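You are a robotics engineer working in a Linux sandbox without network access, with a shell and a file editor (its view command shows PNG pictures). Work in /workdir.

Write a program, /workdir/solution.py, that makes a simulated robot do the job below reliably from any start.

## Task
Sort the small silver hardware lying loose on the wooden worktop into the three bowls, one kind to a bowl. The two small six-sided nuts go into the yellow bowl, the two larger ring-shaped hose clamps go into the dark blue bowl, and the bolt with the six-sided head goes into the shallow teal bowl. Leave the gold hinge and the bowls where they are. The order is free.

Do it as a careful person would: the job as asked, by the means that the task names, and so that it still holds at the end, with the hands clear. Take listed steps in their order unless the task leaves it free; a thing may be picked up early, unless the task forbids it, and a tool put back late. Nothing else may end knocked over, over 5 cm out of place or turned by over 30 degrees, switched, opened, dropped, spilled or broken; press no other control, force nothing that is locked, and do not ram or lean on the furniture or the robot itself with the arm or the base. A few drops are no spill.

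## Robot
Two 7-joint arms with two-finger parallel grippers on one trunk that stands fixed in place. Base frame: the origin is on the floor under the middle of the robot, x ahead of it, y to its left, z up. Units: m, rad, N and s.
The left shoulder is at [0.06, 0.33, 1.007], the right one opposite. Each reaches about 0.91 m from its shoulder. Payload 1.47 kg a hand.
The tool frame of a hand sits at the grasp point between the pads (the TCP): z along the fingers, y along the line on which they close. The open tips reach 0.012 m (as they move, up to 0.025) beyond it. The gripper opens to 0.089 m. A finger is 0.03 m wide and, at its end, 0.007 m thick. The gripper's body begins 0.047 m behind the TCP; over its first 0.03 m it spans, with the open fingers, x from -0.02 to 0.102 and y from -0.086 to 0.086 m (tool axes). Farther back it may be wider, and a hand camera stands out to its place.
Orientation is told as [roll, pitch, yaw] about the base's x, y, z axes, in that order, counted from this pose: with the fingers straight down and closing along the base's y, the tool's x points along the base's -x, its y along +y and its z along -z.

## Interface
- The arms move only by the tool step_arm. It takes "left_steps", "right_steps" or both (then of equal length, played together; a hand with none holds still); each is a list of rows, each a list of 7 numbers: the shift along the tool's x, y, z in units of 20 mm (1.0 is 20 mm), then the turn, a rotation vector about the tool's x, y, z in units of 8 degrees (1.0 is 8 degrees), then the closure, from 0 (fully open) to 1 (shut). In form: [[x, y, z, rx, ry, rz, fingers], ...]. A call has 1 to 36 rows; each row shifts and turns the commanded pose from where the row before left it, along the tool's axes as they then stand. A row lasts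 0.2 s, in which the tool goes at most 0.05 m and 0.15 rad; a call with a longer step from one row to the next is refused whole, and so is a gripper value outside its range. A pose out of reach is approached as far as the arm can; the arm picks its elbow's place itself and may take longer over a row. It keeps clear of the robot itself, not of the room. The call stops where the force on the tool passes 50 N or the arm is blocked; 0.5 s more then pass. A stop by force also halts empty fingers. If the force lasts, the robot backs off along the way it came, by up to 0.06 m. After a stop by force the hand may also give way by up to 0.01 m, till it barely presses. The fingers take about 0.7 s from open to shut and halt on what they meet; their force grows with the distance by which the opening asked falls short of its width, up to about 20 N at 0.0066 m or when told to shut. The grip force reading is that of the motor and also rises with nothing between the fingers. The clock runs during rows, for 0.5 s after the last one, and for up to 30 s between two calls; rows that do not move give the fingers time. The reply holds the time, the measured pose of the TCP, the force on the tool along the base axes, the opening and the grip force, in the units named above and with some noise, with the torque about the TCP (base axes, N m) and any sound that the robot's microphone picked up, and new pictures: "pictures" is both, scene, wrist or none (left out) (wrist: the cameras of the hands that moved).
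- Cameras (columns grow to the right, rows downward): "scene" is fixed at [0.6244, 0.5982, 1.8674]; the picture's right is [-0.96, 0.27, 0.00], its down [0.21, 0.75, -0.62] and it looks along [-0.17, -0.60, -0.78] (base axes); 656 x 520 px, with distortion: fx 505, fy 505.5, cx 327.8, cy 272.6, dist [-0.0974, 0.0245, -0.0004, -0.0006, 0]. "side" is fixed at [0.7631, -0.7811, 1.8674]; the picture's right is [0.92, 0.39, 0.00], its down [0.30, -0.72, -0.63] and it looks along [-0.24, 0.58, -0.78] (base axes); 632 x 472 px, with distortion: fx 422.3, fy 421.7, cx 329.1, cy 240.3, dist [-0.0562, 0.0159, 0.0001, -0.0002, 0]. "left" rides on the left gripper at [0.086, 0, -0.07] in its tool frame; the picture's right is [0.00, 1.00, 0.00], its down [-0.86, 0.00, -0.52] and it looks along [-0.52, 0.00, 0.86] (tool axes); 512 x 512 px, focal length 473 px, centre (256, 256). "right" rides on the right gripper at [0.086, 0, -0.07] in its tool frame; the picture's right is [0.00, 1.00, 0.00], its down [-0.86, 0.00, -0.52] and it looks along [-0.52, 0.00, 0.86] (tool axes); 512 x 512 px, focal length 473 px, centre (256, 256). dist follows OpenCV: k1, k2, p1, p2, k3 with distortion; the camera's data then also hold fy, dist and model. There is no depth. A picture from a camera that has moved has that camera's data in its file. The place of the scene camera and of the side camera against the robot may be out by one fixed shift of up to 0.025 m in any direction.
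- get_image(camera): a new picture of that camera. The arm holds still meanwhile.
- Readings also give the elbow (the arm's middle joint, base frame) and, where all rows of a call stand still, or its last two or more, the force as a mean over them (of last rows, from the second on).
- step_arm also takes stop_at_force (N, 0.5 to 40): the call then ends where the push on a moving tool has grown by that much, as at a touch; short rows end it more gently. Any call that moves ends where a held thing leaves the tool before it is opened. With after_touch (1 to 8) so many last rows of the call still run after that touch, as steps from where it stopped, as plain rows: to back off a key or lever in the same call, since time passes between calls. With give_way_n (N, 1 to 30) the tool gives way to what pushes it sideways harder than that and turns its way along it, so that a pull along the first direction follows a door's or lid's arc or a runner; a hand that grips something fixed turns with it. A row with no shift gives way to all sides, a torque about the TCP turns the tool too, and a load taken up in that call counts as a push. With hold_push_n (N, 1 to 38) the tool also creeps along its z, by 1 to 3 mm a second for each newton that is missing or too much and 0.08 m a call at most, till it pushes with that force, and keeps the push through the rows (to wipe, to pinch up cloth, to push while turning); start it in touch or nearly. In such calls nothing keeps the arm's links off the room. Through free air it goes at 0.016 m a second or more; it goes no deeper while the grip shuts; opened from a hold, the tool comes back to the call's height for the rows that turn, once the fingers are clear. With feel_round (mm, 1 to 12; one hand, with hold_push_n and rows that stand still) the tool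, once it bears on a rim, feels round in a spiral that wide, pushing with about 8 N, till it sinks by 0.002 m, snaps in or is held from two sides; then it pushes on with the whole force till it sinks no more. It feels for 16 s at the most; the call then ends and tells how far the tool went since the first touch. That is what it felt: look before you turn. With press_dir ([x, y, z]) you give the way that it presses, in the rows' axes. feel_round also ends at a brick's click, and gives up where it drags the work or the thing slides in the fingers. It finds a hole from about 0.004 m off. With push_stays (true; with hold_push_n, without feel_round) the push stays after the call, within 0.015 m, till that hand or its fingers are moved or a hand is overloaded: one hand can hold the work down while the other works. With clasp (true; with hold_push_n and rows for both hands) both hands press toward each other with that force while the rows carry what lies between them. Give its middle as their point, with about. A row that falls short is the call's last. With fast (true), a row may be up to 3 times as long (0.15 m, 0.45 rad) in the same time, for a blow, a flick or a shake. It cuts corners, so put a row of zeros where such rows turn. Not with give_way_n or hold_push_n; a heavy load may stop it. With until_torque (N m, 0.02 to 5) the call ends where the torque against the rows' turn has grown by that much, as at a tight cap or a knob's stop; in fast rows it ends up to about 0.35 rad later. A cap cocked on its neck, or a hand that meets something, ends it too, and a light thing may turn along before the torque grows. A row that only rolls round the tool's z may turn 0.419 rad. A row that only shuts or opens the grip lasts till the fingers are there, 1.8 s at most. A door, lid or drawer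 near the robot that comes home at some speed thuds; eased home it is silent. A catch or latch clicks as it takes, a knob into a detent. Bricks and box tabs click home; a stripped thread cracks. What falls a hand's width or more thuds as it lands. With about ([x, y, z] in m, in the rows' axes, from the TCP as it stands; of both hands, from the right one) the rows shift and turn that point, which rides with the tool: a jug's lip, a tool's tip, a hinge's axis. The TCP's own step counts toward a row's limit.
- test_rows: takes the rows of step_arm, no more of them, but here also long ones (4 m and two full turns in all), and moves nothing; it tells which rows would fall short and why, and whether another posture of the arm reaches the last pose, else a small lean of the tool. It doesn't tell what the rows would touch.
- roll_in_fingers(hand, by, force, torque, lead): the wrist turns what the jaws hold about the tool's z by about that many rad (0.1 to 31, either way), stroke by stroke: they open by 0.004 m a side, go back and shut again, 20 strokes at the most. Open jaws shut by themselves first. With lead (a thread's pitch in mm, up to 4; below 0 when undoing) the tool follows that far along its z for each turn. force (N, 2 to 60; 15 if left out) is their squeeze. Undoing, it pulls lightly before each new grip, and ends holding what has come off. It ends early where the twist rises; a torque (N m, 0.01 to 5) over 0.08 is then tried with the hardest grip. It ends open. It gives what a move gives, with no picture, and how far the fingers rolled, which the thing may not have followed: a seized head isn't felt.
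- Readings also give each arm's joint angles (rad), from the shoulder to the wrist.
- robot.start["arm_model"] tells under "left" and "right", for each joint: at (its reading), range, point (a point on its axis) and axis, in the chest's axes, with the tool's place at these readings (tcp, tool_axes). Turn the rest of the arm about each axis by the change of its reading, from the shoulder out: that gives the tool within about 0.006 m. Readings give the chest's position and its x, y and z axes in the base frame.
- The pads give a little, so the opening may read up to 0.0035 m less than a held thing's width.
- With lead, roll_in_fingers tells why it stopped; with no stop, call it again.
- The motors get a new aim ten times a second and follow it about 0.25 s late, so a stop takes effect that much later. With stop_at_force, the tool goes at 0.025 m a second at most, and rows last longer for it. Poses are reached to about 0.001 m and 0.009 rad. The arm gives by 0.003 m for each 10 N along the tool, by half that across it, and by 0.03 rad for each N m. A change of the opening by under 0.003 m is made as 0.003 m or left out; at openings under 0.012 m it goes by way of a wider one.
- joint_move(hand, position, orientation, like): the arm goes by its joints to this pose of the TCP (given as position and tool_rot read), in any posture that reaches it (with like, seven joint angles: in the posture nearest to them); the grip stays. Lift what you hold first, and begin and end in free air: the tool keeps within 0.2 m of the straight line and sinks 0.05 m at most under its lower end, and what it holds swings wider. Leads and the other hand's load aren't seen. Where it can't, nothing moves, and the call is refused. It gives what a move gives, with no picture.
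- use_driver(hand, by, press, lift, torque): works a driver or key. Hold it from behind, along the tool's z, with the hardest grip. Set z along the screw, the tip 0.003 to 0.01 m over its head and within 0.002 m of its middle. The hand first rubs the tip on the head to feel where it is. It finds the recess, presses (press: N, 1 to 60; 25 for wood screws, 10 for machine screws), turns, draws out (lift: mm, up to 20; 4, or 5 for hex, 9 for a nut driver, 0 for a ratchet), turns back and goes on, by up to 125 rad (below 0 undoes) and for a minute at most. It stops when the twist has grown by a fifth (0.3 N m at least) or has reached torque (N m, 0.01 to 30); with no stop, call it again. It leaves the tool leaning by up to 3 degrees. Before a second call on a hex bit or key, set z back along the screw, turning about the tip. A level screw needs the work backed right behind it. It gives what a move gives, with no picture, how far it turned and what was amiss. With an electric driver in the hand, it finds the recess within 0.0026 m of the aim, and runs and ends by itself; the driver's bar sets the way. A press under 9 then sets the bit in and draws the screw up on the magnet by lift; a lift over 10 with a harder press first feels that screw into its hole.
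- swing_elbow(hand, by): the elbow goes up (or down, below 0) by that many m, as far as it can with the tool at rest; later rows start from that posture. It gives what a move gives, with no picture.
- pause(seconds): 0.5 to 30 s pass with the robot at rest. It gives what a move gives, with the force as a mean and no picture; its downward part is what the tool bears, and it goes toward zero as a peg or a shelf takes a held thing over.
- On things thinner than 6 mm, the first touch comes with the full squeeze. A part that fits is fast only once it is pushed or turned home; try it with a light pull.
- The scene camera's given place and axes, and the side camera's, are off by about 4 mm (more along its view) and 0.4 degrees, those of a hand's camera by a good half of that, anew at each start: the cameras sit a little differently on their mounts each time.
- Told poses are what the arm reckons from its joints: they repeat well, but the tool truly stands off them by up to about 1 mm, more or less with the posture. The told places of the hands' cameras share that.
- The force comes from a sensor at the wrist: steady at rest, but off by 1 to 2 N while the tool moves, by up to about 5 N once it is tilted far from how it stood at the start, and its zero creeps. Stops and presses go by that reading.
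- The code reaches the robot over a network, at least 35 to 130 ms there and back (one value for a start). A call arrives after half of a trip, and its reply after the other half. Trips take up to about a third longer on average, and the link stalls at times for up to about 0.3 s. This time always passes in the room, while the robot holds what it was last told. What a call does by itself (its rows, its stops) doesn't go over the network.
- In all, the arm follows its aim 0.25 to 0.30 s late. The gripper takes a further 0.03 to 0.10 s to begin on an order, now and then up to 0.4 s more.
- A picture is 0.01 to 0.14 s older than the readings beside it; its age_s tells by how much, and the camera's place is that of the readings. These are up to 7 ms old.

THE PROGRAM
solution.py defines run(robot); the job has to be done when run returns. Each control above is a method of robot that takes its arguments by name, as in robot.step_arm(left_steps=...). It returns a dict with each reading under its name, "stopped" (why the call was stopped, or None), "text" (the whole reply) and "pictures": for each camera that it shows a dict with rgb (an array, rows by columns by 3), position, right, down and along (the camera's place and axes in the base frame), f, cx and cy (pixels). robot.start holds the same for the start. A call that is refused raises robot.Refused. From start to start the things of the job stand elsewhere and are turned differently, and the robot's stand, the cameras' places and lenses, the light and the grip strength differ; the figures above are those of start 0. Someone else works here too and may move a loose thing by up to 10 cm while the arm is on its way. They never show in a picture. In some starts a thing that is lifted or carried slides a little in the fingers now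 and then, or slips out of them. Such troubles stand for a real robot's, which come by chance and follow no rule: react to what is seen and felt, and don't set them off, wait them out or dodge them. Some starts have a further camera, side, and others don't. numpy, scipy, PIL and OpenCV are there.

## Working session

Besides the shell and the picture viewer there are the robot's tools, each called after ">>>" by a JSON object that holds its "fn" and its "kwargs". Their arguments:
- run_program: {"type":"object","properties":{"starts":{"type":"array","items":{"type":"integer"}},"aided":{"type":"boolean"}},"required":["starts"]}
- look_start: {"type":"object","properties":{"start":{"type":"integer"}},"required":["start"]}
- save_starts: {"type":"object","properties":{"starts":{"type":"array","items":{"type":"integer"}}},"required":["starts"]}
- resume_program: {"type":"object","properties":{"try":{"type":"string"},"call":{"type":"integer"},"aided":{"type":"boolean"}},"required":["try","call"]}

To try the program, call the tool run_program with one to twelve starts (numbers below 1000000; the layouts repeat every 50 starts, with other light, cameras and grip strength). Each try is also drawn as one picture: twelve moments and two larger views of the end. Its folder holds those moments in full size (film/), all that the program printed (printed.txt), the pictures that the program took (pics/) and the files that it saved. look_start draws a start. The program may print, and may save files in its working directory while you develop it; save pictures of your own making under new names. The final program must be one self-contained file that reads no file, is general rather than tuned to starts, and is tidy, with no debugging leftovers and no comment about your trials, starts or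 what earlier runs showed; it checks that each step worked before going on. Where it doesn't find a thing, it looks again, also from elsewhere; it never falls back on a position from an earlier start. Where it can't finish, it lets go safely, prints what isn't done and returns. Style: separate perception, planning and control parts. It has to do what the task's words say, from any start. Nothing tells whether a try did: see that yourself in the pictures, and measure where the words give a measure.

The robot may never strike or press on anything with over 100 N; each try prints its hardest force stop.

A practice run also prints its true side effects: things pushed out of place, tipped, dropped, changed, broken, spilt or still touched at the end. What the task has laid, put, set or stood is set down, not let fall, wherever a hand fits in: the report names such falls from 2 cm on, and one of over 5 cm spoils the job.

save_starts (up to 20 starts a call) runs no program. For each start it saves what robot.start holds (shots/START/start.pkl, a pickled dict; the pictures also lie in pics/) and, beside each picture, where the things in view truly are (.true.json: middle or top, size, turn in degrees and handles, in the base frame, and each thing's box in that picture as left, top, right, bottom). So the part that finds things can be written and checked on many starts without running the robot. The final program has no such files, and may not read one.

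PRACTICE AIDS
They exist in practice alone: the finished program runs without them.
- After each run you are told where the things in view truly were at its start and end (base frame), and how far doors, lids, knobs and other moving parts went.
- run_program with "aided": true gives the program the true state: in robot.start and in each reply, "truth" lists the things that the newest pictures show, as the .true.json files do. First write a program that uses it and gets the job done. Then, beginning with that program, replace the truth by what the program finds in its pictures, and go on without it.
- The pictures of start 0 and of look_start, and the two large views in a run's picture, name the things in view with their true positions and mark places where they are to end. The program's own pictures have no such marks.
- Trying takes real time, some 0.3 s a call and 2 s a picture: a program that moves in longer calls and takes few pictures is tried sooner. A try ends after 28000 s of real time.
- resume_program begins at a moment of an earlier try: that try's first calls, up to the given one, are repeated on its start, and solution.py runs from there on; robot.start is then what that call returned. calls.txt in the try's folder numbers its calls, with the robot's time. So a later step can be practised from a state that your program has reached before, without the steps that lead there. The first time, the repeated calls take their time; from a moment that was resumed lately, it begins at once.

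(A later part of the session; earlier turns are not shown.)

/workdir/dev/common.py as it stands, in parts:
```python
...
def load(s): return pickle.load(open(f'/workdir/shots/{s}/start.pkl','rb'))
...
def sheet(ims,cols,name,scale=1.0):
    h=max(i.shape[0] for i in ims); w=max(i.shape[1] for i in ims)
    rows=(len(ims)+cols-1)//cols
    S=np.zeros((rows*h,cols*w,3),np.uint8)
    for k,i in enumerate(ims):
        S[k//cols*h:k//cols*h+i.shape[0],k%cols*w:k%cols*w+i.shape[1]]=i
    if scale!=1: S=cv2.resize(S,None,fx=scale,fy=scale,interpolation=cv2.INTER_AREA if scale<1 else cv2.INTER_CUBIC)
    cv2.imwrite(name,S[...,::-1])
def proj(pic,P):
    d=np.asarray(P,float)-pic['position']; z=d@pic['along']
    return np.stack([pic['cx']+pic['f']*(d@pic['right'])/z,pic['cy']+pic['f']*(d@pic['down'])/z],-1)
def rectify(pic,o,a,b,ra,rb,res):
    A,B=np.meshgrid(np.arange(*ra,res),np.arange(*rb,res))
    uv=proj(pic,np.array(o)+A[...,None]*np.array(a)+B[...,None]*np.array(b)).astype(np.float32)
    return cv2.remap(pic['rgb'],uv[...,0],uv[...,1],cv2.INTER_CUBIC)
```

```bash
cd /workdir/dev; cat >> common.py <<'E'
def ex(s):
    return pickle.load(open(glob.glob(f'/workdir/runs/00[45]_start{s}/log.pkl')[0],'rb'))
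E
python3 -c "
from common import *
for tag,name in (('near','a.png'),('close','b.png')):
  ims=[]
  for s in range(20):
    D=ex(s); P=[t for t in D['things'] if t['name'][0]=='h']
    for e in D['log']:
        if e['tag']==tag:
            pic=e['pic']; t=min(P,key=lambda t:np.linalg.norm(proj(pic,t['centre'])-[256,240]))
            c=np.array(t['centre']); c[2]=.951; a=np.radians(t['yaw'])
            ims.append((t['name'],rectify(pic,c,[np.cos(a),np.sin(a),0],[np.sin(a),-np.cos(a),0],(-.04,.04),(-.04,.04),.0005)))
  ims.sort(key=lambda x:x[0]); sheet([i for _,i in ims],12,name)
"
```

```text
(no output)
```

View /workdir/dev/a.png

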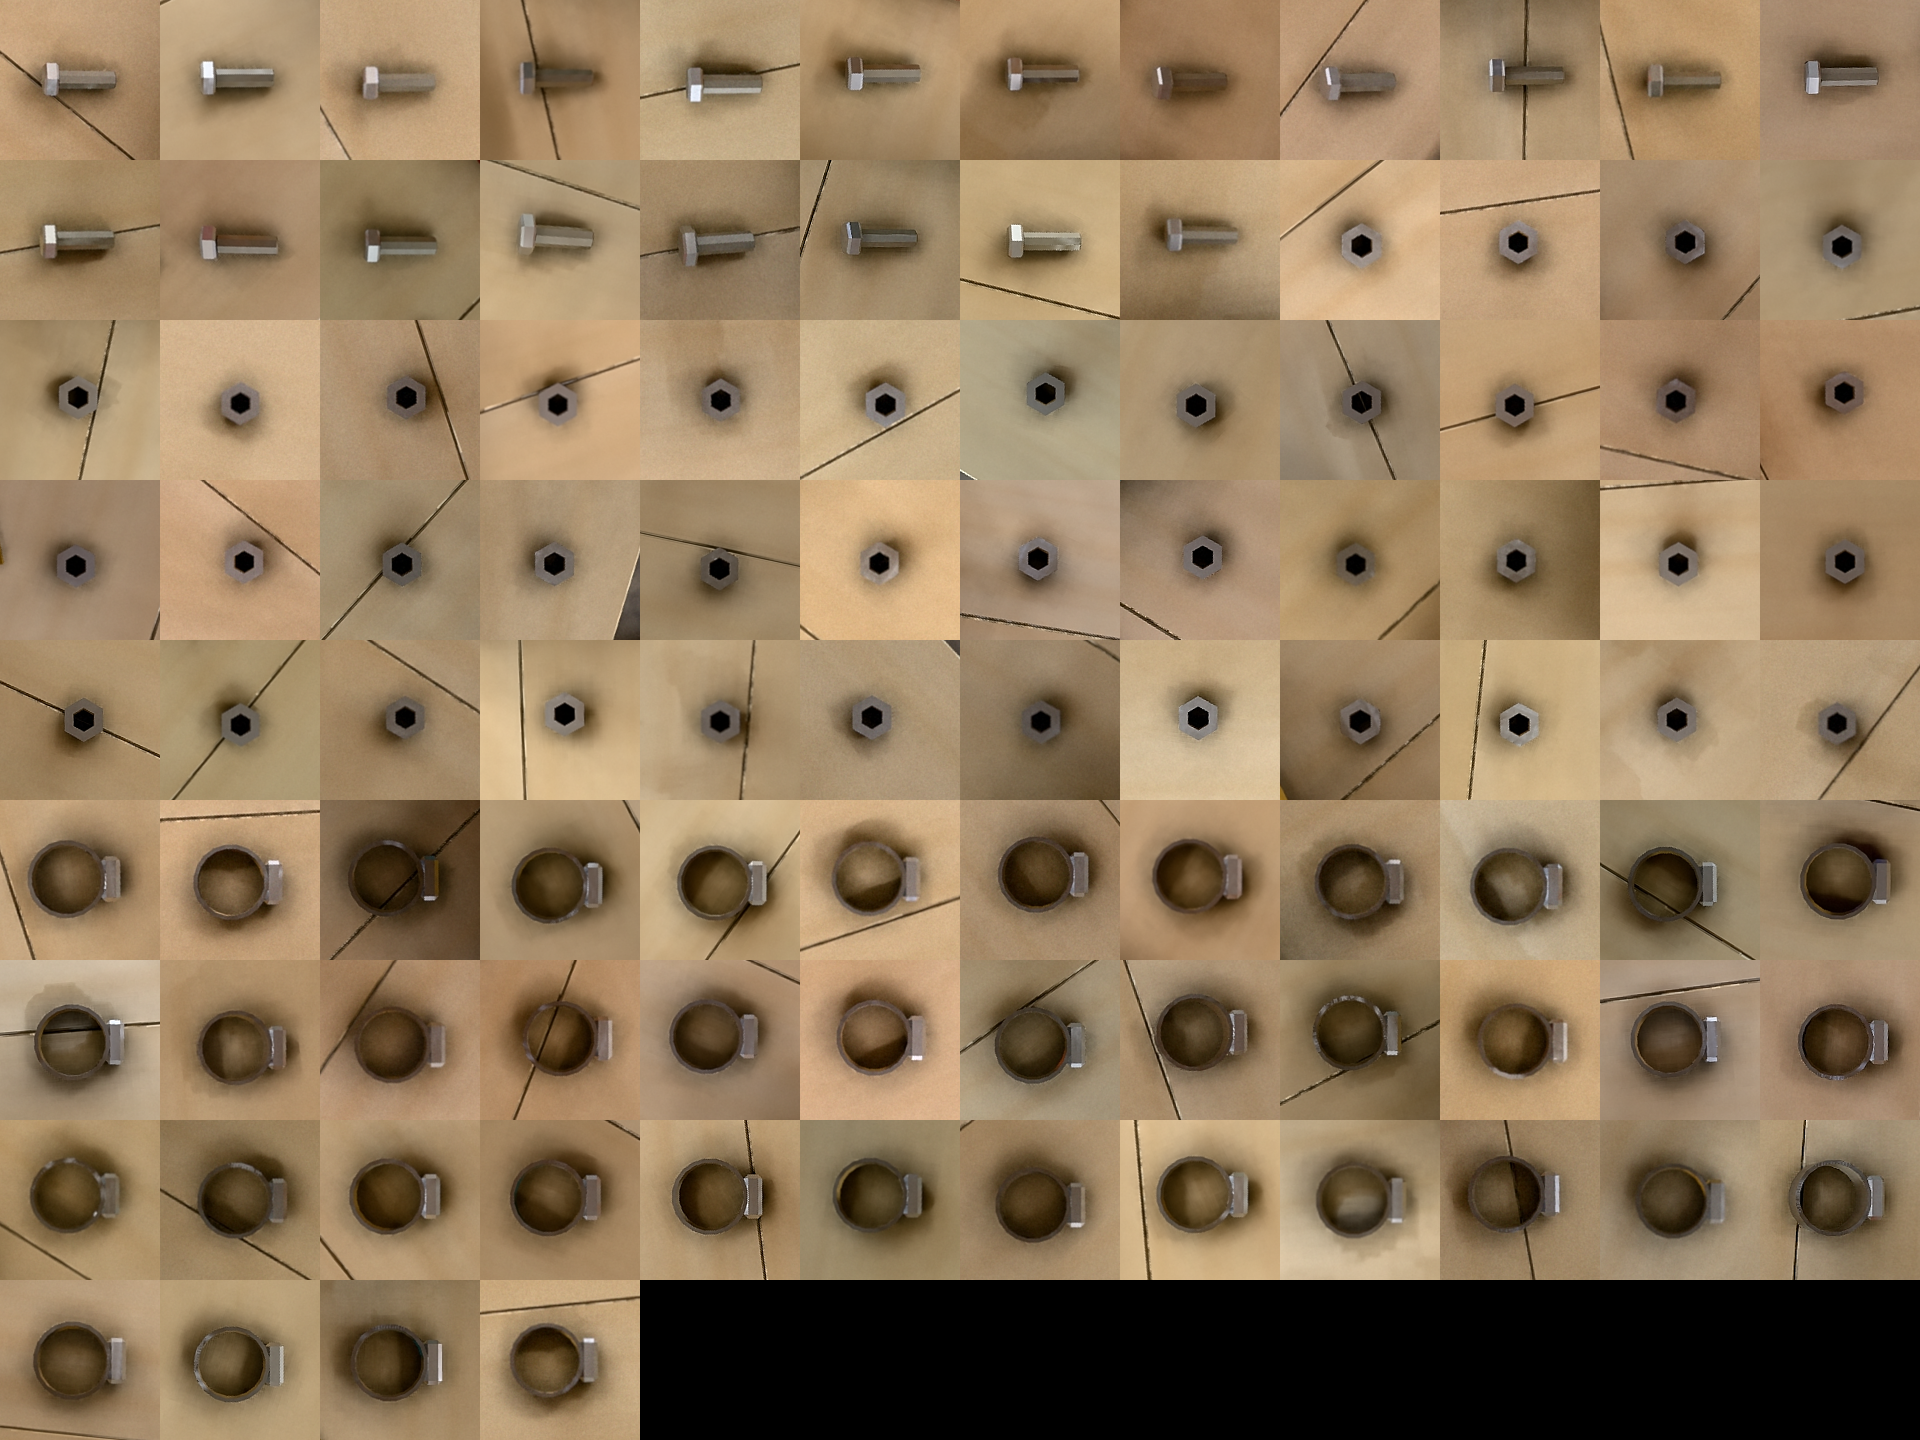

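```bash
cd /workdir/dev; python3 -c "
from common import *
ims=[]
rng=np.random.default_rng(0)
for s in range(20):
    D=ex(s); P=[t for t in D['things'] if t['name'][0]=='h']
    for e in D['log']:
        pic=e['pic']
        for t in P:
            uv=proj(pic,t['centre'])
            if uv.min()>30 and uv.max()<480 and (e['tag']=='survey' or np.linalg.norm(uv-256)<80) and e['tag']!='near':
                c=np.array(t['centre']); c[2]=.951; a=np.radians(t['yaw'])
                im=rectify(pic,c,[np.cos(a),np.sin(a),0],[np.sin(a),-np.cos(a),0],(-.04,.04),(-.04,.04),.00067)
                f=cv2.GaussianBlur(im.astype(np.float32),(0,0),1)+8
                b=np.log(f[...,2])-.5*np.log(f[...,0]*f[...,1]); b-=np.median(b)
                g=np.clip(128+b*350,0,255).astype(np.uint8)
                ims.append((t['name']+e['tag'],np.hstack([im,np.dstack([g]*3)])))
print(len(ims))
out=[]
for k in sorted(set(n for n,_ in ims)):
    l=[i for n,i in ims if n==k]; out+=[l[i] for i in rng.choice(len(l),16,replace=False)]
sheet(out,8,'a.png')
"
```

```text
313
```

View /workdir/dev/a.png

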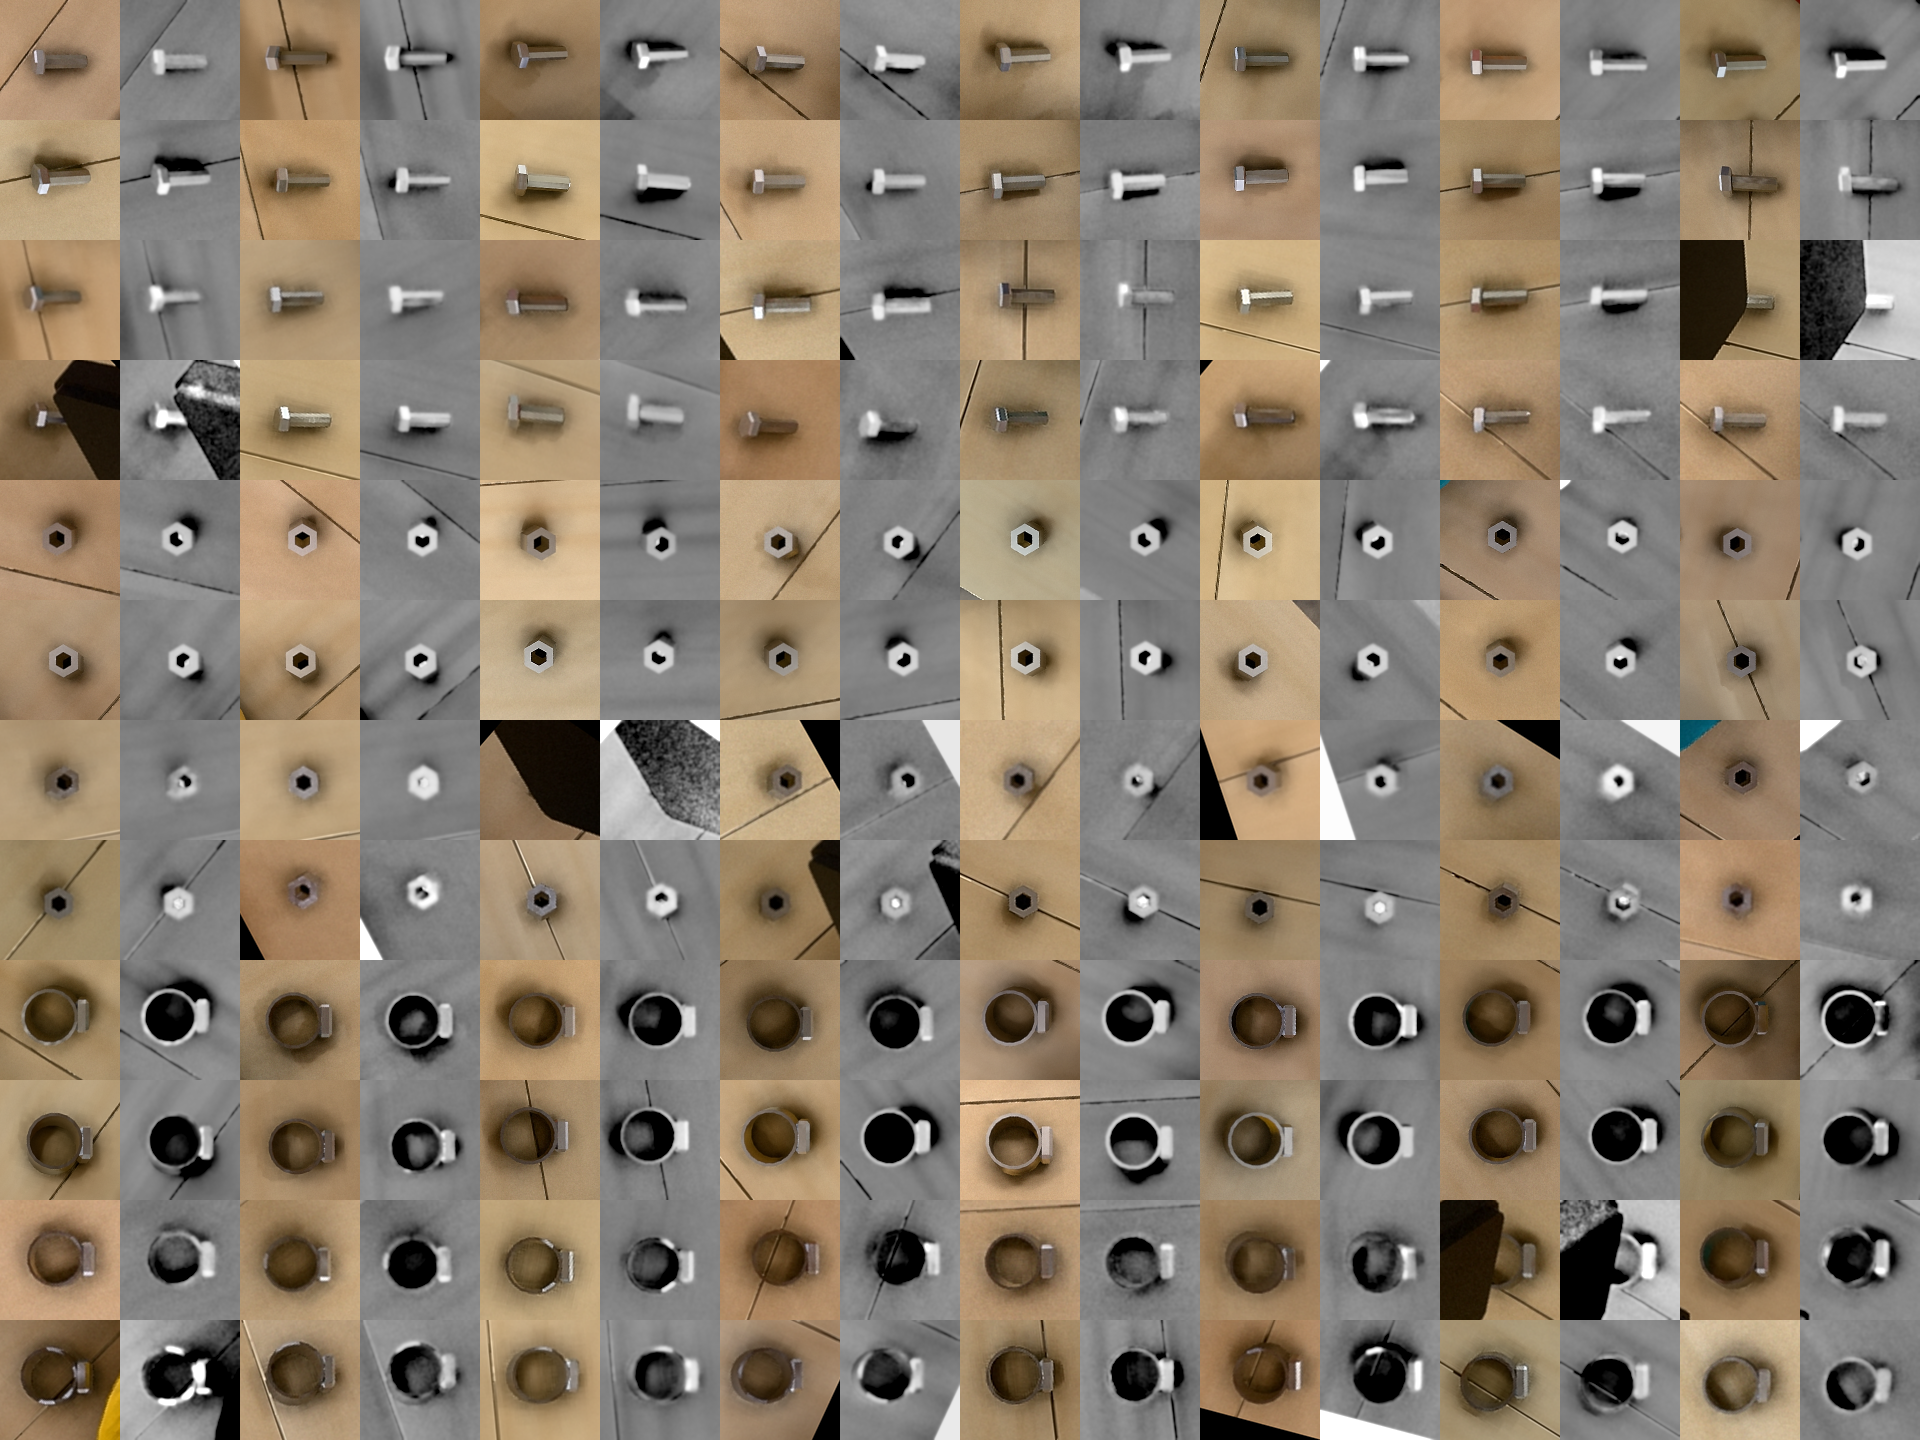

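```bash
cd /workdir/dev; python3 -c "
from common import *
from lib0 import *
M=[];A=[]
for s in range(20):
  for e in ex(s)['log']:
    h=e['cam']; st=e['state']; p=np.array(st[h+'_position']); R=Rot.from_euler('xyz',st[h+'_tool_rot']).as_matrix()@R0
    M.append(R.T@(e['pic']['position']-p)); A.append(R.T@e['pic']['along'])
print(np.mean(M,0),np.std(M,0),np.mean(A,0),np.std(A,0))
"
mkdir -p src; cat > src/00_head.py <<'E'
"""Sort two nuts, two hose clamps and a bolt from the worktop into three coloured bowls.

Perception: the hand cameras give the worktop, the bowls, the clutter and the parts.
Planning:   reachable, collision-free poses and routes for looking, gripping and setting down.
Control:    straight tool moves, guarded touches and the fingers.
Task:       survey, then look / grip / carry / set down part by part, checking each step.
"""
from dataclasses import dataclass, field
from functools import lru_cache

import cv2
import numpy as np
from scipy import ndimage, optimize
from scipy.spatial.transform import Rotation

HANDS = ("left", "right")
UP = np.array([0.0, 0.0, 1.0])

# The job: how many parts there are of each kind, and the bowl that takes them.
COUNT = {"nut": 2, "clamp": 2, "bolt": 1}
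GOAL = {"nut": "yellow", "clamp": "blue", "bolt": "teal"}

# Outer walls of the bowls from foot to rim, as (radius, height); their floors are flat.
DEEP_WALL = ((0.076, 0.000), (0.088, 0.012), (0.099, 0.070))
SHALLOW_WALL = ((0.102, 0.000), (0.107, 0.008), (0.1235, 0.056))
WALL = {"yellow": DEEP_WALL, "blue": DEEP_WALL, "teal": SHALLOW_WALL}
FLOOR_THICKNESS = 0.004

# The hand, in its tool frame.
CAMERA_AT = np.array([0.086, 0.0, -0.07])
CAMERA_AXES = np.array([[0.0, 1.0, 0.0], [-0.8564, 0.0, -0.5163], [-0.5163, 0.0, 0.8564]])
FULL_OPENING = 0.0888
PAD_HALF_WIDTH = 0.015
PAD_THICKNESS = 0.007


# =====================================================================================
# Geometry
# =====================================================================================

def unit(angle):
    return np.stack([np.cos(angle), np.sin(angle)], axis=-1)


def wrap(angle, period=2 * np.pi):
    return (angle + period / 2) % period - period / 2


def bearing(vector):
    return float(np.arctan2(vector[1], vector[0]))


def apart(a, b):
    """Level distance between points."""
    return np.linalg.norm(np.asarray(a)[..., :2] - np.asarray(b)[..., :2], axis=-1)


def tool_axes(lean, spin):
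    """Axes of a tool that points down with its camera at bearing `spin` and is then tipped so
    that its fingers point toward the level vector `lean`, by as many rad as that is long."""
    tip = Rotation.from_rotvec([lean[1], -lean[0], 0.0]) * Rotation.from_rotvec([0.0, 0.0, spin])
    return tip.as_matrix() @ np.diag([1.0, -1.0, -1.0])


@dataclass
class Pose:
    """A pose of the TCP; see tool_axes."""
    at: np.ndarray
    lean: np.ndarray
    spin: float

    def __post_init__(self):
        self.at, self.lean = np.array(self.at, float), np.array(self.lean, float)
        self.axes = tool_axes(self.lean, self.spin)

    @staticmethod
    def from_axes(at, axes):
        level = np.hypot(*axes[:2, 2])
        lean = axes[:2, 2] / max(level, 1e-9) * np.arctan2(level, -axes[2, 2])
        x = tool_axes(lean, 0.0).T @ axes[:, 0]
        return Pose(at, lean, np.arctan2(-x[1], x[0]))

    def shifted(self, by):
        return Pose(self.at + by, self.lean, self.spin)

    def point(self, local):
        return self.at + np.asarray(local) @ self.axes.T


def tip_reach(opening):
    """How far the fingertips stand beyond the TCP: they swing on links 0.055 m long."""
    return np.sqrt(0.055 ** 2 - (opening / 2 - 0.009) ** 2) - 0.030


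def finger_boxes(opening):
    """One finger from its tip to its knuckle, as (low, high) corners in the tool frame."""
    boxes = np.array([
        [[-PAD_HALF_WIDTH, 0.0, -0.011], [PAD_HALF_WIDTH, PAD_THICKNESS, 0.0]],
        [[-PAD_HALF_WIDTH, 0.0, -0.042], [PAD_HALF_WIDTH, 0.0135, -0.011]],
        [[-0.013, -0.002, -0.072], [0.013, 0.022, -0.042]],
        [[-0.008, 0.022, -0.080], [0.008, 0.036, -0.049]],
        [[-0.008, 0.036, -0.088], [0.008, 0.051, -0.058]],
    ])
    return boxes + [0.0, opening / 2, tip_reach(opening)]


def box_corners(box):
    return np.array([[x, y, z] for x in box[:, 0] for y in box[:, 1] for z in box[:, 2]])

E
cat > src/10_view.py <<'E'

# =====================================================================================
# Perception: pictures
# =====================================================================================

class View:
    """A hand camera's picture. `offset` is how far the camera truly sits from its told place,
    along the picture's right, down and viewing direction."""

    def __init__(self, picture, offset, opening):
        self.rgb = np.ascontiguousarray(picture["rgb"], dtype=np.uint8)
        self.axes = np.array([picture[name] for name in ("right", "down", "along")], float)
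        self.origin = np.asarray(picture["position"], float) + offset @ self.axes
        self.focal, self.centre = picture["f"], np.array([picture["cx"], picture["cy"]])
        self.log = np.log(cv2.GaussianBlur(self.rgb.astype(np.float32), (0, 0), 0.7) + 8.0)
        self.open = self._past_fingers(offset, opening)

    def _past_fingers(self, offset, opening):
        """The pixels that neither the fingers nor anything between them can hide."""
        mask = np.full(self.rgb.shape[:2], 255, np.uint8)
        pad = box_corners(finger_boxes(opening)[0]), box_corners(finger_boxes(opening)[1])
        fingers = [np.vstack(pad) * [1, side, 1] for side in (1, -1)]
        for points in fingers:
            pixels = hand_pixels(points, offset, self.focal, self.centre)
            cv2.fillConvexPoly(mask, cv2.convexHull(pixels.astype(np.int32)), 0)
        return cv2.erode(mask, disc(8), borderValue=0) > 0

    def pixels(self, points):
        local = (np.asarray(points) - self.origin) @ self.axes.T
        return self.centre + self.focal * local[..., :2] / np.maximum(local[..., 2:], 1e-6)

    def rays(self, pixels):
        flat = (np.asarray(pixels, float) - self.centre) / self.focal
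        return flat @ self.axes[:2] + self.axes[2]

    def on_plane(self, pixels, z):
        rays = self.rays(pixels)
        return self.origin + rays * (z - self.origin[2]) / np.minimum(rays[..., 2:], -1e-3)

    def sample(self, mask, points):
        """The mask's value where the points are seen; False outside the picture."""
        column, row = np.moveaxis(np.rint(np.clip(self.pixels(points), -1, 1e4)).astype(int), -1, 0)
        inside = (column >= 0) & (row >= 0) & (column < mask.shape[1]) & (row < mask.shape[0])
        return inside & mask[np.where(inside, row, 0), np.where(inside, column, 0)]

    def from_above(self, image, grid):
        """The image resampled at a grid of points in space."""
        pixels = self.pixels(grid).astype(np.float32)
        return cv2.remap(image, pixels[..., 0], pixels[..., 1], cv2.INTER_LINEAR,
                         borderMode=cv2.BORDER_REPLICATE)


def disc(radius):
    return cv2.getStructuringElement(cv2.MORPH_ELLIPSE, (2 * radius + 1, 2 * radius + 1))


def opened(mask, radius):
    return cv2.morphologyEx(mask.astype(np.uint8), cv2.MORPH_OPEN, disc(radius)) > 0


def grown(mask, radius):
    return cv2.dilate(mask.astype(np.uint8), disc(radius)) > 0


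def level_grid(xs, ys, z):
    """Points on a level plane, with x along the columns and y along the rows."""
    x, y = np.meshgrid(xs, ys)
    return np.stack([x, y, np.full_like(x, z)], axis=-1)


def hand_pixels(points, offset, focal, centre):
    """Where points of the tool frame appear in that hand's own camera."""
    local = (points - CAMERA_AT) @ CAMERA_AXES.T - np.asarray(offset)[..., None, :]
    return centre + focal * local[..., :2] / local[..., 2:]


def camera_offset(pictures, opening):
    """How far a hand camera sits from its told place, found from the outline of the open fingers,
    which is the one thing that stays dark in all of its pictures."""
    brightest = np.max([p["rgb"].max(axis=2) for p in pictures], axis=0).astype(np.float32)
    finger = 1.0 - np.clip((brightest - 45.0) / 60.0, 0.0, 1.0)
    focal, centre = pictures[0]["f"], np.array([pictures[0]["cx"], pictures[0]["cy"]])
    y, z, x = opening / 2, tip_reach(opening), PAD_HALF_WIDTH
    edges = [((x - 0.004, y, z), (0.004 - x, y, z), (0, 0.0004, 0)),
             ((-x, y, z - 0.004), (-x, y, z - 0.012), (0.0004, 0, 0)),
             ((x, y + 0.002, z), (x, y + 0.004, z), (-0.0004, 0, -0.0004))]
    outline = np.vstack([np.linspace(a, b, 12) for a, b, _ in edges])
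    inward = np.repeat([d for _, _, d in edges], 12, axis=0)
    outline, inward = (np.vstack([v, v * [1, -1, 1]]) for v in (outline, inward))

    def contrast(offsets, band):
        def darkness(points):
            pixels = hand_pixels(points, offsets, focal, centre)
            return ndimage.map_coordinates(finger, [pixels[..., 1], pixels[..., 0]], order=1, mode="nearest")
        return sum(darkness(outline + k * inward) - darkness(outline - k * inward)
                   for k in (band / 2, band)).mean(axis=-1) / 2

    offset = np.zeros(3)
    for step, band in ((0.001, 4.0), (0.0002, 1.0)):
        steps = np.arange(-10, 11) * step
        offsets = offset + np.stack(np.meshgrid(steps, steps, steps * 1.5), axis=-1).reshape(-1, 3)
        scores = contrast(offsets, band)
        offset = offsets[np.argmax(scores)]
    return offset if scores.max() > 0.4 else np.zeros(3)


# =====================================================================================
# Perception: bowls, worktop and clutter
# =====================================================================================

def colour_mask(view, colour):
    red, green, blue = np.moveaxis(view.log, -1, 0)
    if colour == "yellow":
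        return (green - blue > 1.0) & (red - green < 0.55) & (red > green - 0.05)
    if colour == "blue":
        return (blue - green > 0.28) & (blue - red > 0.3)
    return (green - red > 0.5) & (blue - green < 0.28)


@dataclass
class Outline:
    """Lines of sight that graze a bowl, and beside each one that passes a little inside it."""
    origins: np.ndarray
    rays: np.ndarray
    inner: np.ndarray

    def at_height(self, z, inner=False):
        rays = self.inner if inner else self.rays
        return self.origins[:, :2] + rays[:, :2] * (z - self.origins[:, 2:]) / rays[:, 2:]

    def misses(self, colour, centre, table):
        """By how much each line passes outside a bowl that stands at `centre`."""
        return np.min([apart(self.at_height(table + h), centre) - r for r, h in WALL[colour]], axis=0)

    def vote(self, colour, table):
        """The centre that most of the outline agrees on, and how many points do."""
        radius, height = WALL[colour][-1]
        edge = self.at_height(table + height)
        inward = self.at_height(table + height, inner=True) - edge
        centres = edge + radius * inward / np.linalg.norm(inward, axis=1, keepdims=True)
        votes = (apart(centres[::2, None], centres[None]) < 0.015).sum(axis=1)
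        return centres[::2][np.argmax(votes)], votes.max()


def bowl_outline(views, colour):
    """The outline of the large patches of a colour, or None where there is too little of it."""
    found = []
    for view in views:
        mask = ndimage.binary_fill_holes(opened(colour_mask(view, colour), 2)).astype(np.uint8)
        soft = cv2.GaussianBlur(mask.astype(np.float32), (0, 0), 5)
        slope = np.dstack([cv2.Sobel(soft, -1, 1, 0), cv2.Sobel(soft, -1, 0, 1)])
        for contour in cv2.findContours(mask, cv2.RETR_EXTERNAL, cv2.CHAIN_APPROX_NONE)[0]:
            if cv2.contourArea(contour) > 6000:
                pixels = contour[::5, 0]
                pixels = pixels[view.open[pixels[:, 1], pixels[:, 0]]]
                inward = slope[pixels[:, 1], pixels[:, 0]]
                inward /= np.linalg.norm(inward, axis=1, keepdims=True) + 1e-9
                rows = np.hstack([np.tile(view.origin, (len(pixels), 1)),
                                  view.rays(pixels), view.rays(pixels + inward)])
                found.extend(rows[(rows[:, 5] < -0.3) & inward.any(axis=1)])
    return Outline(*np.hsplit(np.array(found), 3)) if len(found) >= 30 else None


def fit_bowl(outline, colour, table):
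    """The centre of a bowl, or None unless a long arc of its outline fits."""
    def misses(centre):
        return outline.misses(colour, centre, table)

    centre = optimize.least_squares(misses, outline.vote(colour, table)[0], loss="cauchy", f_scale=0.002).x
    arc = outline.at_height(table + WALL[colour][-1][1])[np.abs(misses(centre)) < 0.004] - centre
    sectors = np.unique(np.arctan2(arc[:, 1], arc[:, 0]) // np.radians(10))
    return centre if len(sectors) >= 11 else None


def worktop_height(outlines, lowest, highest):
    """The height of the plane on which the bowls stand, from their rims seen from several places."""
    table = max(np.arange(lowest, highest, 0.015),
                key=lambda z: sum(outline.vote(colour, z)[1] for colour, outline in outlines.items()))

    def misses(values):
        return np.concatenate([outline.misses(colour, values[2 * i:2 * i + 2], values[-1])
                               for i, (colour, outline) in enumerate(outlines.items())])

    guess = np.concatenate([outline.vote(colour, table)[0] for colour, outline in outlines.items()] + [[table]])
    return optimize.least_squares(misses, guess, loss="cauchy", f_scale=0.002).x[-1]

E
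cat > build.sh <<'E'
#!/bin/bash
# build.sh [dev]  -> solution.py (optionally with the logging wrapper appended)
cd /workdir/dev; cat src/*.py > sol.py
if [ -n "$1" ]; then cat sol.py $1 > ../solution.py; fi
E
chmod +x build.sh; ./build.sh; cat > t1.py <<'E'
from common import *
import sol, time
from sol import *
E=[];E0=[]
for s in range(20):
    D=ex(s); t0=time.time()
    S=[e for e in D['log'] if e['tag']=='survey']
    off={h:camera_offset([e['pic'] for e in S if e['cam']==h],S[0]['state'][h+'_width']) for h in HANDS}
    V=[View(e['pic'],off[e['cam']],.0888) for e in S]
    O={c:bowl_outline(V,c) for c in WALL}
    z=worktop_height(O,.75,1.1)
    B=[t for t in D['things'] if t['name'][0] in 'dw']
    o=[]
    for c in WALL:
        p=fit_bowl(O[c],c,z); t=min(B,key=lambda t:apart(t['centre'],p)); o.append(np.round((p-t['centre'][:2])*1000,1)); m=O[c].misses(c,p,z); o.append(round(float(np.mean(abs(m)<.003)),2))
    print(s,np.round(off['left']*1000,1),np.round(off['right']*1000,1),round(z,4),*o,round(time.time()-t0,1)); E+=list(off.values())
print(np.mean(E,0),np.std(E,0))
E
python3 t1.py
```

```text
[ 8.54996186e-02 -2.55078892e-05 -7.01279536e-02] [0.00081083 0.00082894 0.00064259] [-5.17179937e-01 -1.18956837e-04  8.55884614e-01] [0.0010501  0.00113253 0.0006326 ]
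0 [ 0.4 -1.8  8.1] [0.2 0.8 0.6] 0.9367 [-0.6  0.2] 0.89 [ 0.1 -1.2] 0.99 [ 0.2 -1. ] 0.96 1.7
1 [1.2 0.8 3.6] [-2.4 -0.6  4.2] 0.9383 [ 3.8 -1.6] 0.62 [-0.9  1.7] 0.84 [ 0.5 -0.4] 0.8 1.7
2 [-0.6  1.2  0.3] [ 0.8  2.8 -0.6] 0.9377 [ 0.9 -1.1] 0.69 [-2. -0.] 1.0 [-1.3  0.3] 0.93 1.6
3 [0.  1.8 1.8] [ 1.4 -1.2 -0.6] 0.9388 [2.6 0.8] 0.75 [-0.5  0.3] 1.0 [1.1 0.2] 0.99 1.4
4 [ 1.   0.  -0.9] [-2.8 -1.6  8.1] 0.9379 [-0.4 -0.9] 0.88 [-0.7  1.3] 0.86 [-0.3 -0.1] 1.0 1.6
5 [-2.6  2.8 -1.8] [-2.2  0.8  4.8] 0.9383 [3.  0.3] 0.9 [-0.4 -1.7] 0.97 [ 0.6 -0.9] 0.94 1.6
6 [-1.   1.2  1.2] [-2.   0.6 -0.6] 0.9379 [0.7 0.9] 0.88 [ 1.3 -1.9] 0.94 [ 1.4 -1. ] 0.99 1.4
7 [ 1.  -1.4  4.5] [-1.6 -2.4  1.8] 0.937 [2.8 0.3] 0.85 [-0.8 -2. ] 0.81 [1.3 0.4] 0.86 1.4
8 [ 1.2  1.  -2.1] [-0.8  0.6  1.5] 0.9366 [0.6 2.1] 0.99 [0.2 0.1] 0.98 [0.5 2.2] 0.86 1.4
9 [ 0.4 -1.   3.9] [2.8 0.4 5.4] 0.9399 [ 2.3 -1. ] 0.67 [3.  0.5] 0.85 [1.6 0.2] 1.0 1.4
10 [-2.   2.6 -2.1] [-1.  -1.4  1.2] 0.9386 [2.8 1.8] 0.69 [0.4 1.8] 0.83 [-0.1  2.2] 0.93 1.5
11 [-2.2 -1.   2.4] [-1.2  3.   2.1] 0.9386 [1.  0.5] 0.84 [-0.2  1. ] 1.0 [-0.4  1. ] 1.0 1.7
12 [2.8 0.6 0.6] [-1.   1.   1.8] 0.9376 [0.6 0.4] 1.0 [-0.8 -0.5] 1.0 [-0.5 -0.7] 1.0 1.5
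13 [ 2.2 -1.4  2.1] [0.4 0.2 4.5] 0.9391 [2.2 1.1] 0.67 [0.5 2.6] 0.79 [1.1 1.7] 1.0 1.4
14 [ 2.  -1.6  2.7] [ 2.4 -1.  -0.6] 0.9383 [2.2 0.2] 1.0 [-0.1  0. ] 0.9 [ 1.3 -0.1] 0.96 1.4
15 [ 1.8 -1.6  1.2] [1.8 1.2 5.1] 0.9378 [ 1.2 -0. ] 0.72 [1.4 1.7] 0.89 [0.2 0.8] 0.95 1.5
16 [-0.8  0.6  2.4] [-2.8  1.6  6. ] 0.9378 [ 0.5 -0.5] 0.78 [ 1.6 -0.6] 0.92 [ 0.5 -0.2] 1.0 1.5
17 [ 0.2 -0.2 -0.6] [0.8 0.2 4.2] 0.938 [ 1.4 -0.3] 0.7 [ 0.4 -0.1] 0.95 [-0.7 -0.1] 0.8 1.6
18 [-0.6  1.   8.7] [ 1.8 -0.6  2.4] 0.9392 [0.4 1.1] 0.7 [0.2 1.4] 0.81 [-0.7  1.3] 1.0 1.6
19 [1.  0.8 5.7] [-2.4  0.  -2.1] 0.9368 [ 3.3 -1.2] 0.61 [ 0.4 -0.5] 1.0 [ 0.9 -0.5] 0.92 2.0
[-6.0000e-05  2.2000e-04  2.2725e-03] [0.00165964 0.00136587 0.0028309 ]
```

```bash
cd /workdir; ls; ls dev dev/src runs; cat dev/src/00_head.py
```

```text
dev
pics
runs
shots
solution.py
start0
dev:
a.png
b.png
build.sh
common.py
ex1.py
ex2.py
ex3.py
grip.png
lib0.py
sc0.png
sc12.png
sc18.png
sc6.png
sol.py
src
t1.py

dev/src:
00_head.py
10_view.py

runs:
002_start0
003_start0
004_start0
004_start1
004_start2
004_start3
004_start4
004_start5
004_start6
004_start7
004_start8
004_start9
005_start10
005_start11
005_start12
005_start13
005_start14
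005_start15
005_start16
005_start17
005_start18
005_start19
"""Sort two nuts, two hose clamps and a bolt from the worktop into three coloured bowls.

Perception: the hand cameras give the worktop, the bowls, the clutter and the parts.
Planning:   reachable, collision-free poses and routes for looking, gripping and setting down.
Control:    straight tool moves, guarded touches and the fingers.
Task:       survey, then look / grip / carry / set down part by part, checking each step.
"""
from dataclasses import dataclass, field
from functools import lru_cache

import cv2
import numpy as np
from scipy import ndimage, optimize
from scipy.spatial.transform import Rotation

HANDS = ("left", "right")
UP = np.array([0.0, 0.0, 1.0])

# The job: how many parts there are of each kind, and the bowl that takes them.
COUNT = {"nut": 2, "clamp": 2, "bolt": 1}
GOAL = {"nut": "yellow", "clamp": "blue", "bolt": "teal"}

# Outer walls of the bowls from foot to rim, as (radius, height); their floors are flat.
DEEP_WALL = ((0.076, 0.000), (0.088, 0.012), (0.099, 0.070))
SHALLOW_WALL = ((0.102, 0.000), (0.107, 0.008), (0.1235, 0.056))
WALL = {"yellow": DEEP_WALL, "blue": DEEP_WALL, "teal": SHALLOW_WALL}
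FLOOR_THICKNESS = 0.004

# The hand, in its tool frame.
CAMERA_AT = np.array([0.086, 0.0, -0.07])
CAMERA_AXES = np.array([[0.0, 1.0, 0.0], [-0.8564, 0.0, -0.5163], [-0.5163, 0.0, 0.8564]])
FULL_OPENING = 0.0888
PAD_HALF_WIDTH = 0.015
PAD_THICKNESS = 0.007


# =====================================================================================
# Geometry
# =====================================================================================

def unit(angle):
    return np.stack([np.cos(angle), np.sin(angle)], axis=-1)


def wrap(angle, period=2 * np.pi):
    return (angle + period / 2) % period - period / 2


def bearing(vector):
    return float(np.arctan2(vector[1], vector[0]))


def apart(a, b):
    """Level distance between points."""
    return np.linalg.norm(np.asarray(a)[..., :2] - np.asarray(b)[..., :2], axis=-1)


def tool_axes(lean, spin):
    """Axes of a tool that points down with its camera at bearing `spin` and is then tipped so
    that its fingers point toward the level vector `lean`, by as many rad as that is long."""
    tip = Rotation.from_rotvec([lean[1], -lean[0], 0.0]) * Rotation.from_rotvec([0.0, 0.0, spin])
    return tip.as_matrix() @ np.diag([1.0, -1.0, -1.0])


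@dataclass
class Pose:
    """A pose of the TCP; see tool_axes."""
    at: np.ndarray
    lean: np.ndarray
    spin: float

    def __post_init__(self):
        self.at, self.lean = np.array(self.at, float), np.array(self.lean, float)
        self.axes = tool_axes(self.lean, self.spin)

    @staticmethod
    def from_axes(at, axes):
        level = np.hypot(*axes[:2, 2])
        lean = axes[:2, 2] / max(level, 1e-9) * np.arctan2(level, -axes[2, 2])
        x = tool_axes(lean, 0.0).T @ axes[:, 0]
        return Pose(at, lean, np.arctan2(-x[1], x[0]))

    def shifted(self, by):
        return Pose(self.at + by, self.lean, self.spin)

    def point(self, local):
        return self.at + np.asarray(local) @ self.axes.T


def tip_reach(opening):
    """How far the fingertips stand beyond the TCP: they swing on links 0.055 m long."""
    return np.sqrt(0.055 ** 2 - (opening / 2 - 0.009) ** 2) - 0.030


def finger_boxes(opening):
    """One finger from its tip to its knuckle, as (low, high) corners in the tool frame."""
    boxes = np.array([
        [[-PAD_HALF_WIDTH, 0.0, -0.011], [PAD_HALF_WIDTH, PAD_THICKNESS, 0.0]],
        [[-PAD_HALF_WIDTH, 0.0, -0.042], [PAD_HALF_WIDTH, 0.0135, -0.011]],
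        [[-0.013, -0.002, -0.072], [0.013, 0.022, -0.042]],
        [[-0.008, 0.022, -0.080], [0.008, 0.036, -0.049]],
        [[-0.008, 0.036, -0.088], [0.008, 0.051, -0.058]],
    ])
    return boxes + [0.0, opening / 2, tip_reach(opening)]


def box_corners(box):
    return np.array([[x, y, z] for x in box[:, 0] for y in box[:, 1] for z in box[:, 2]])
```

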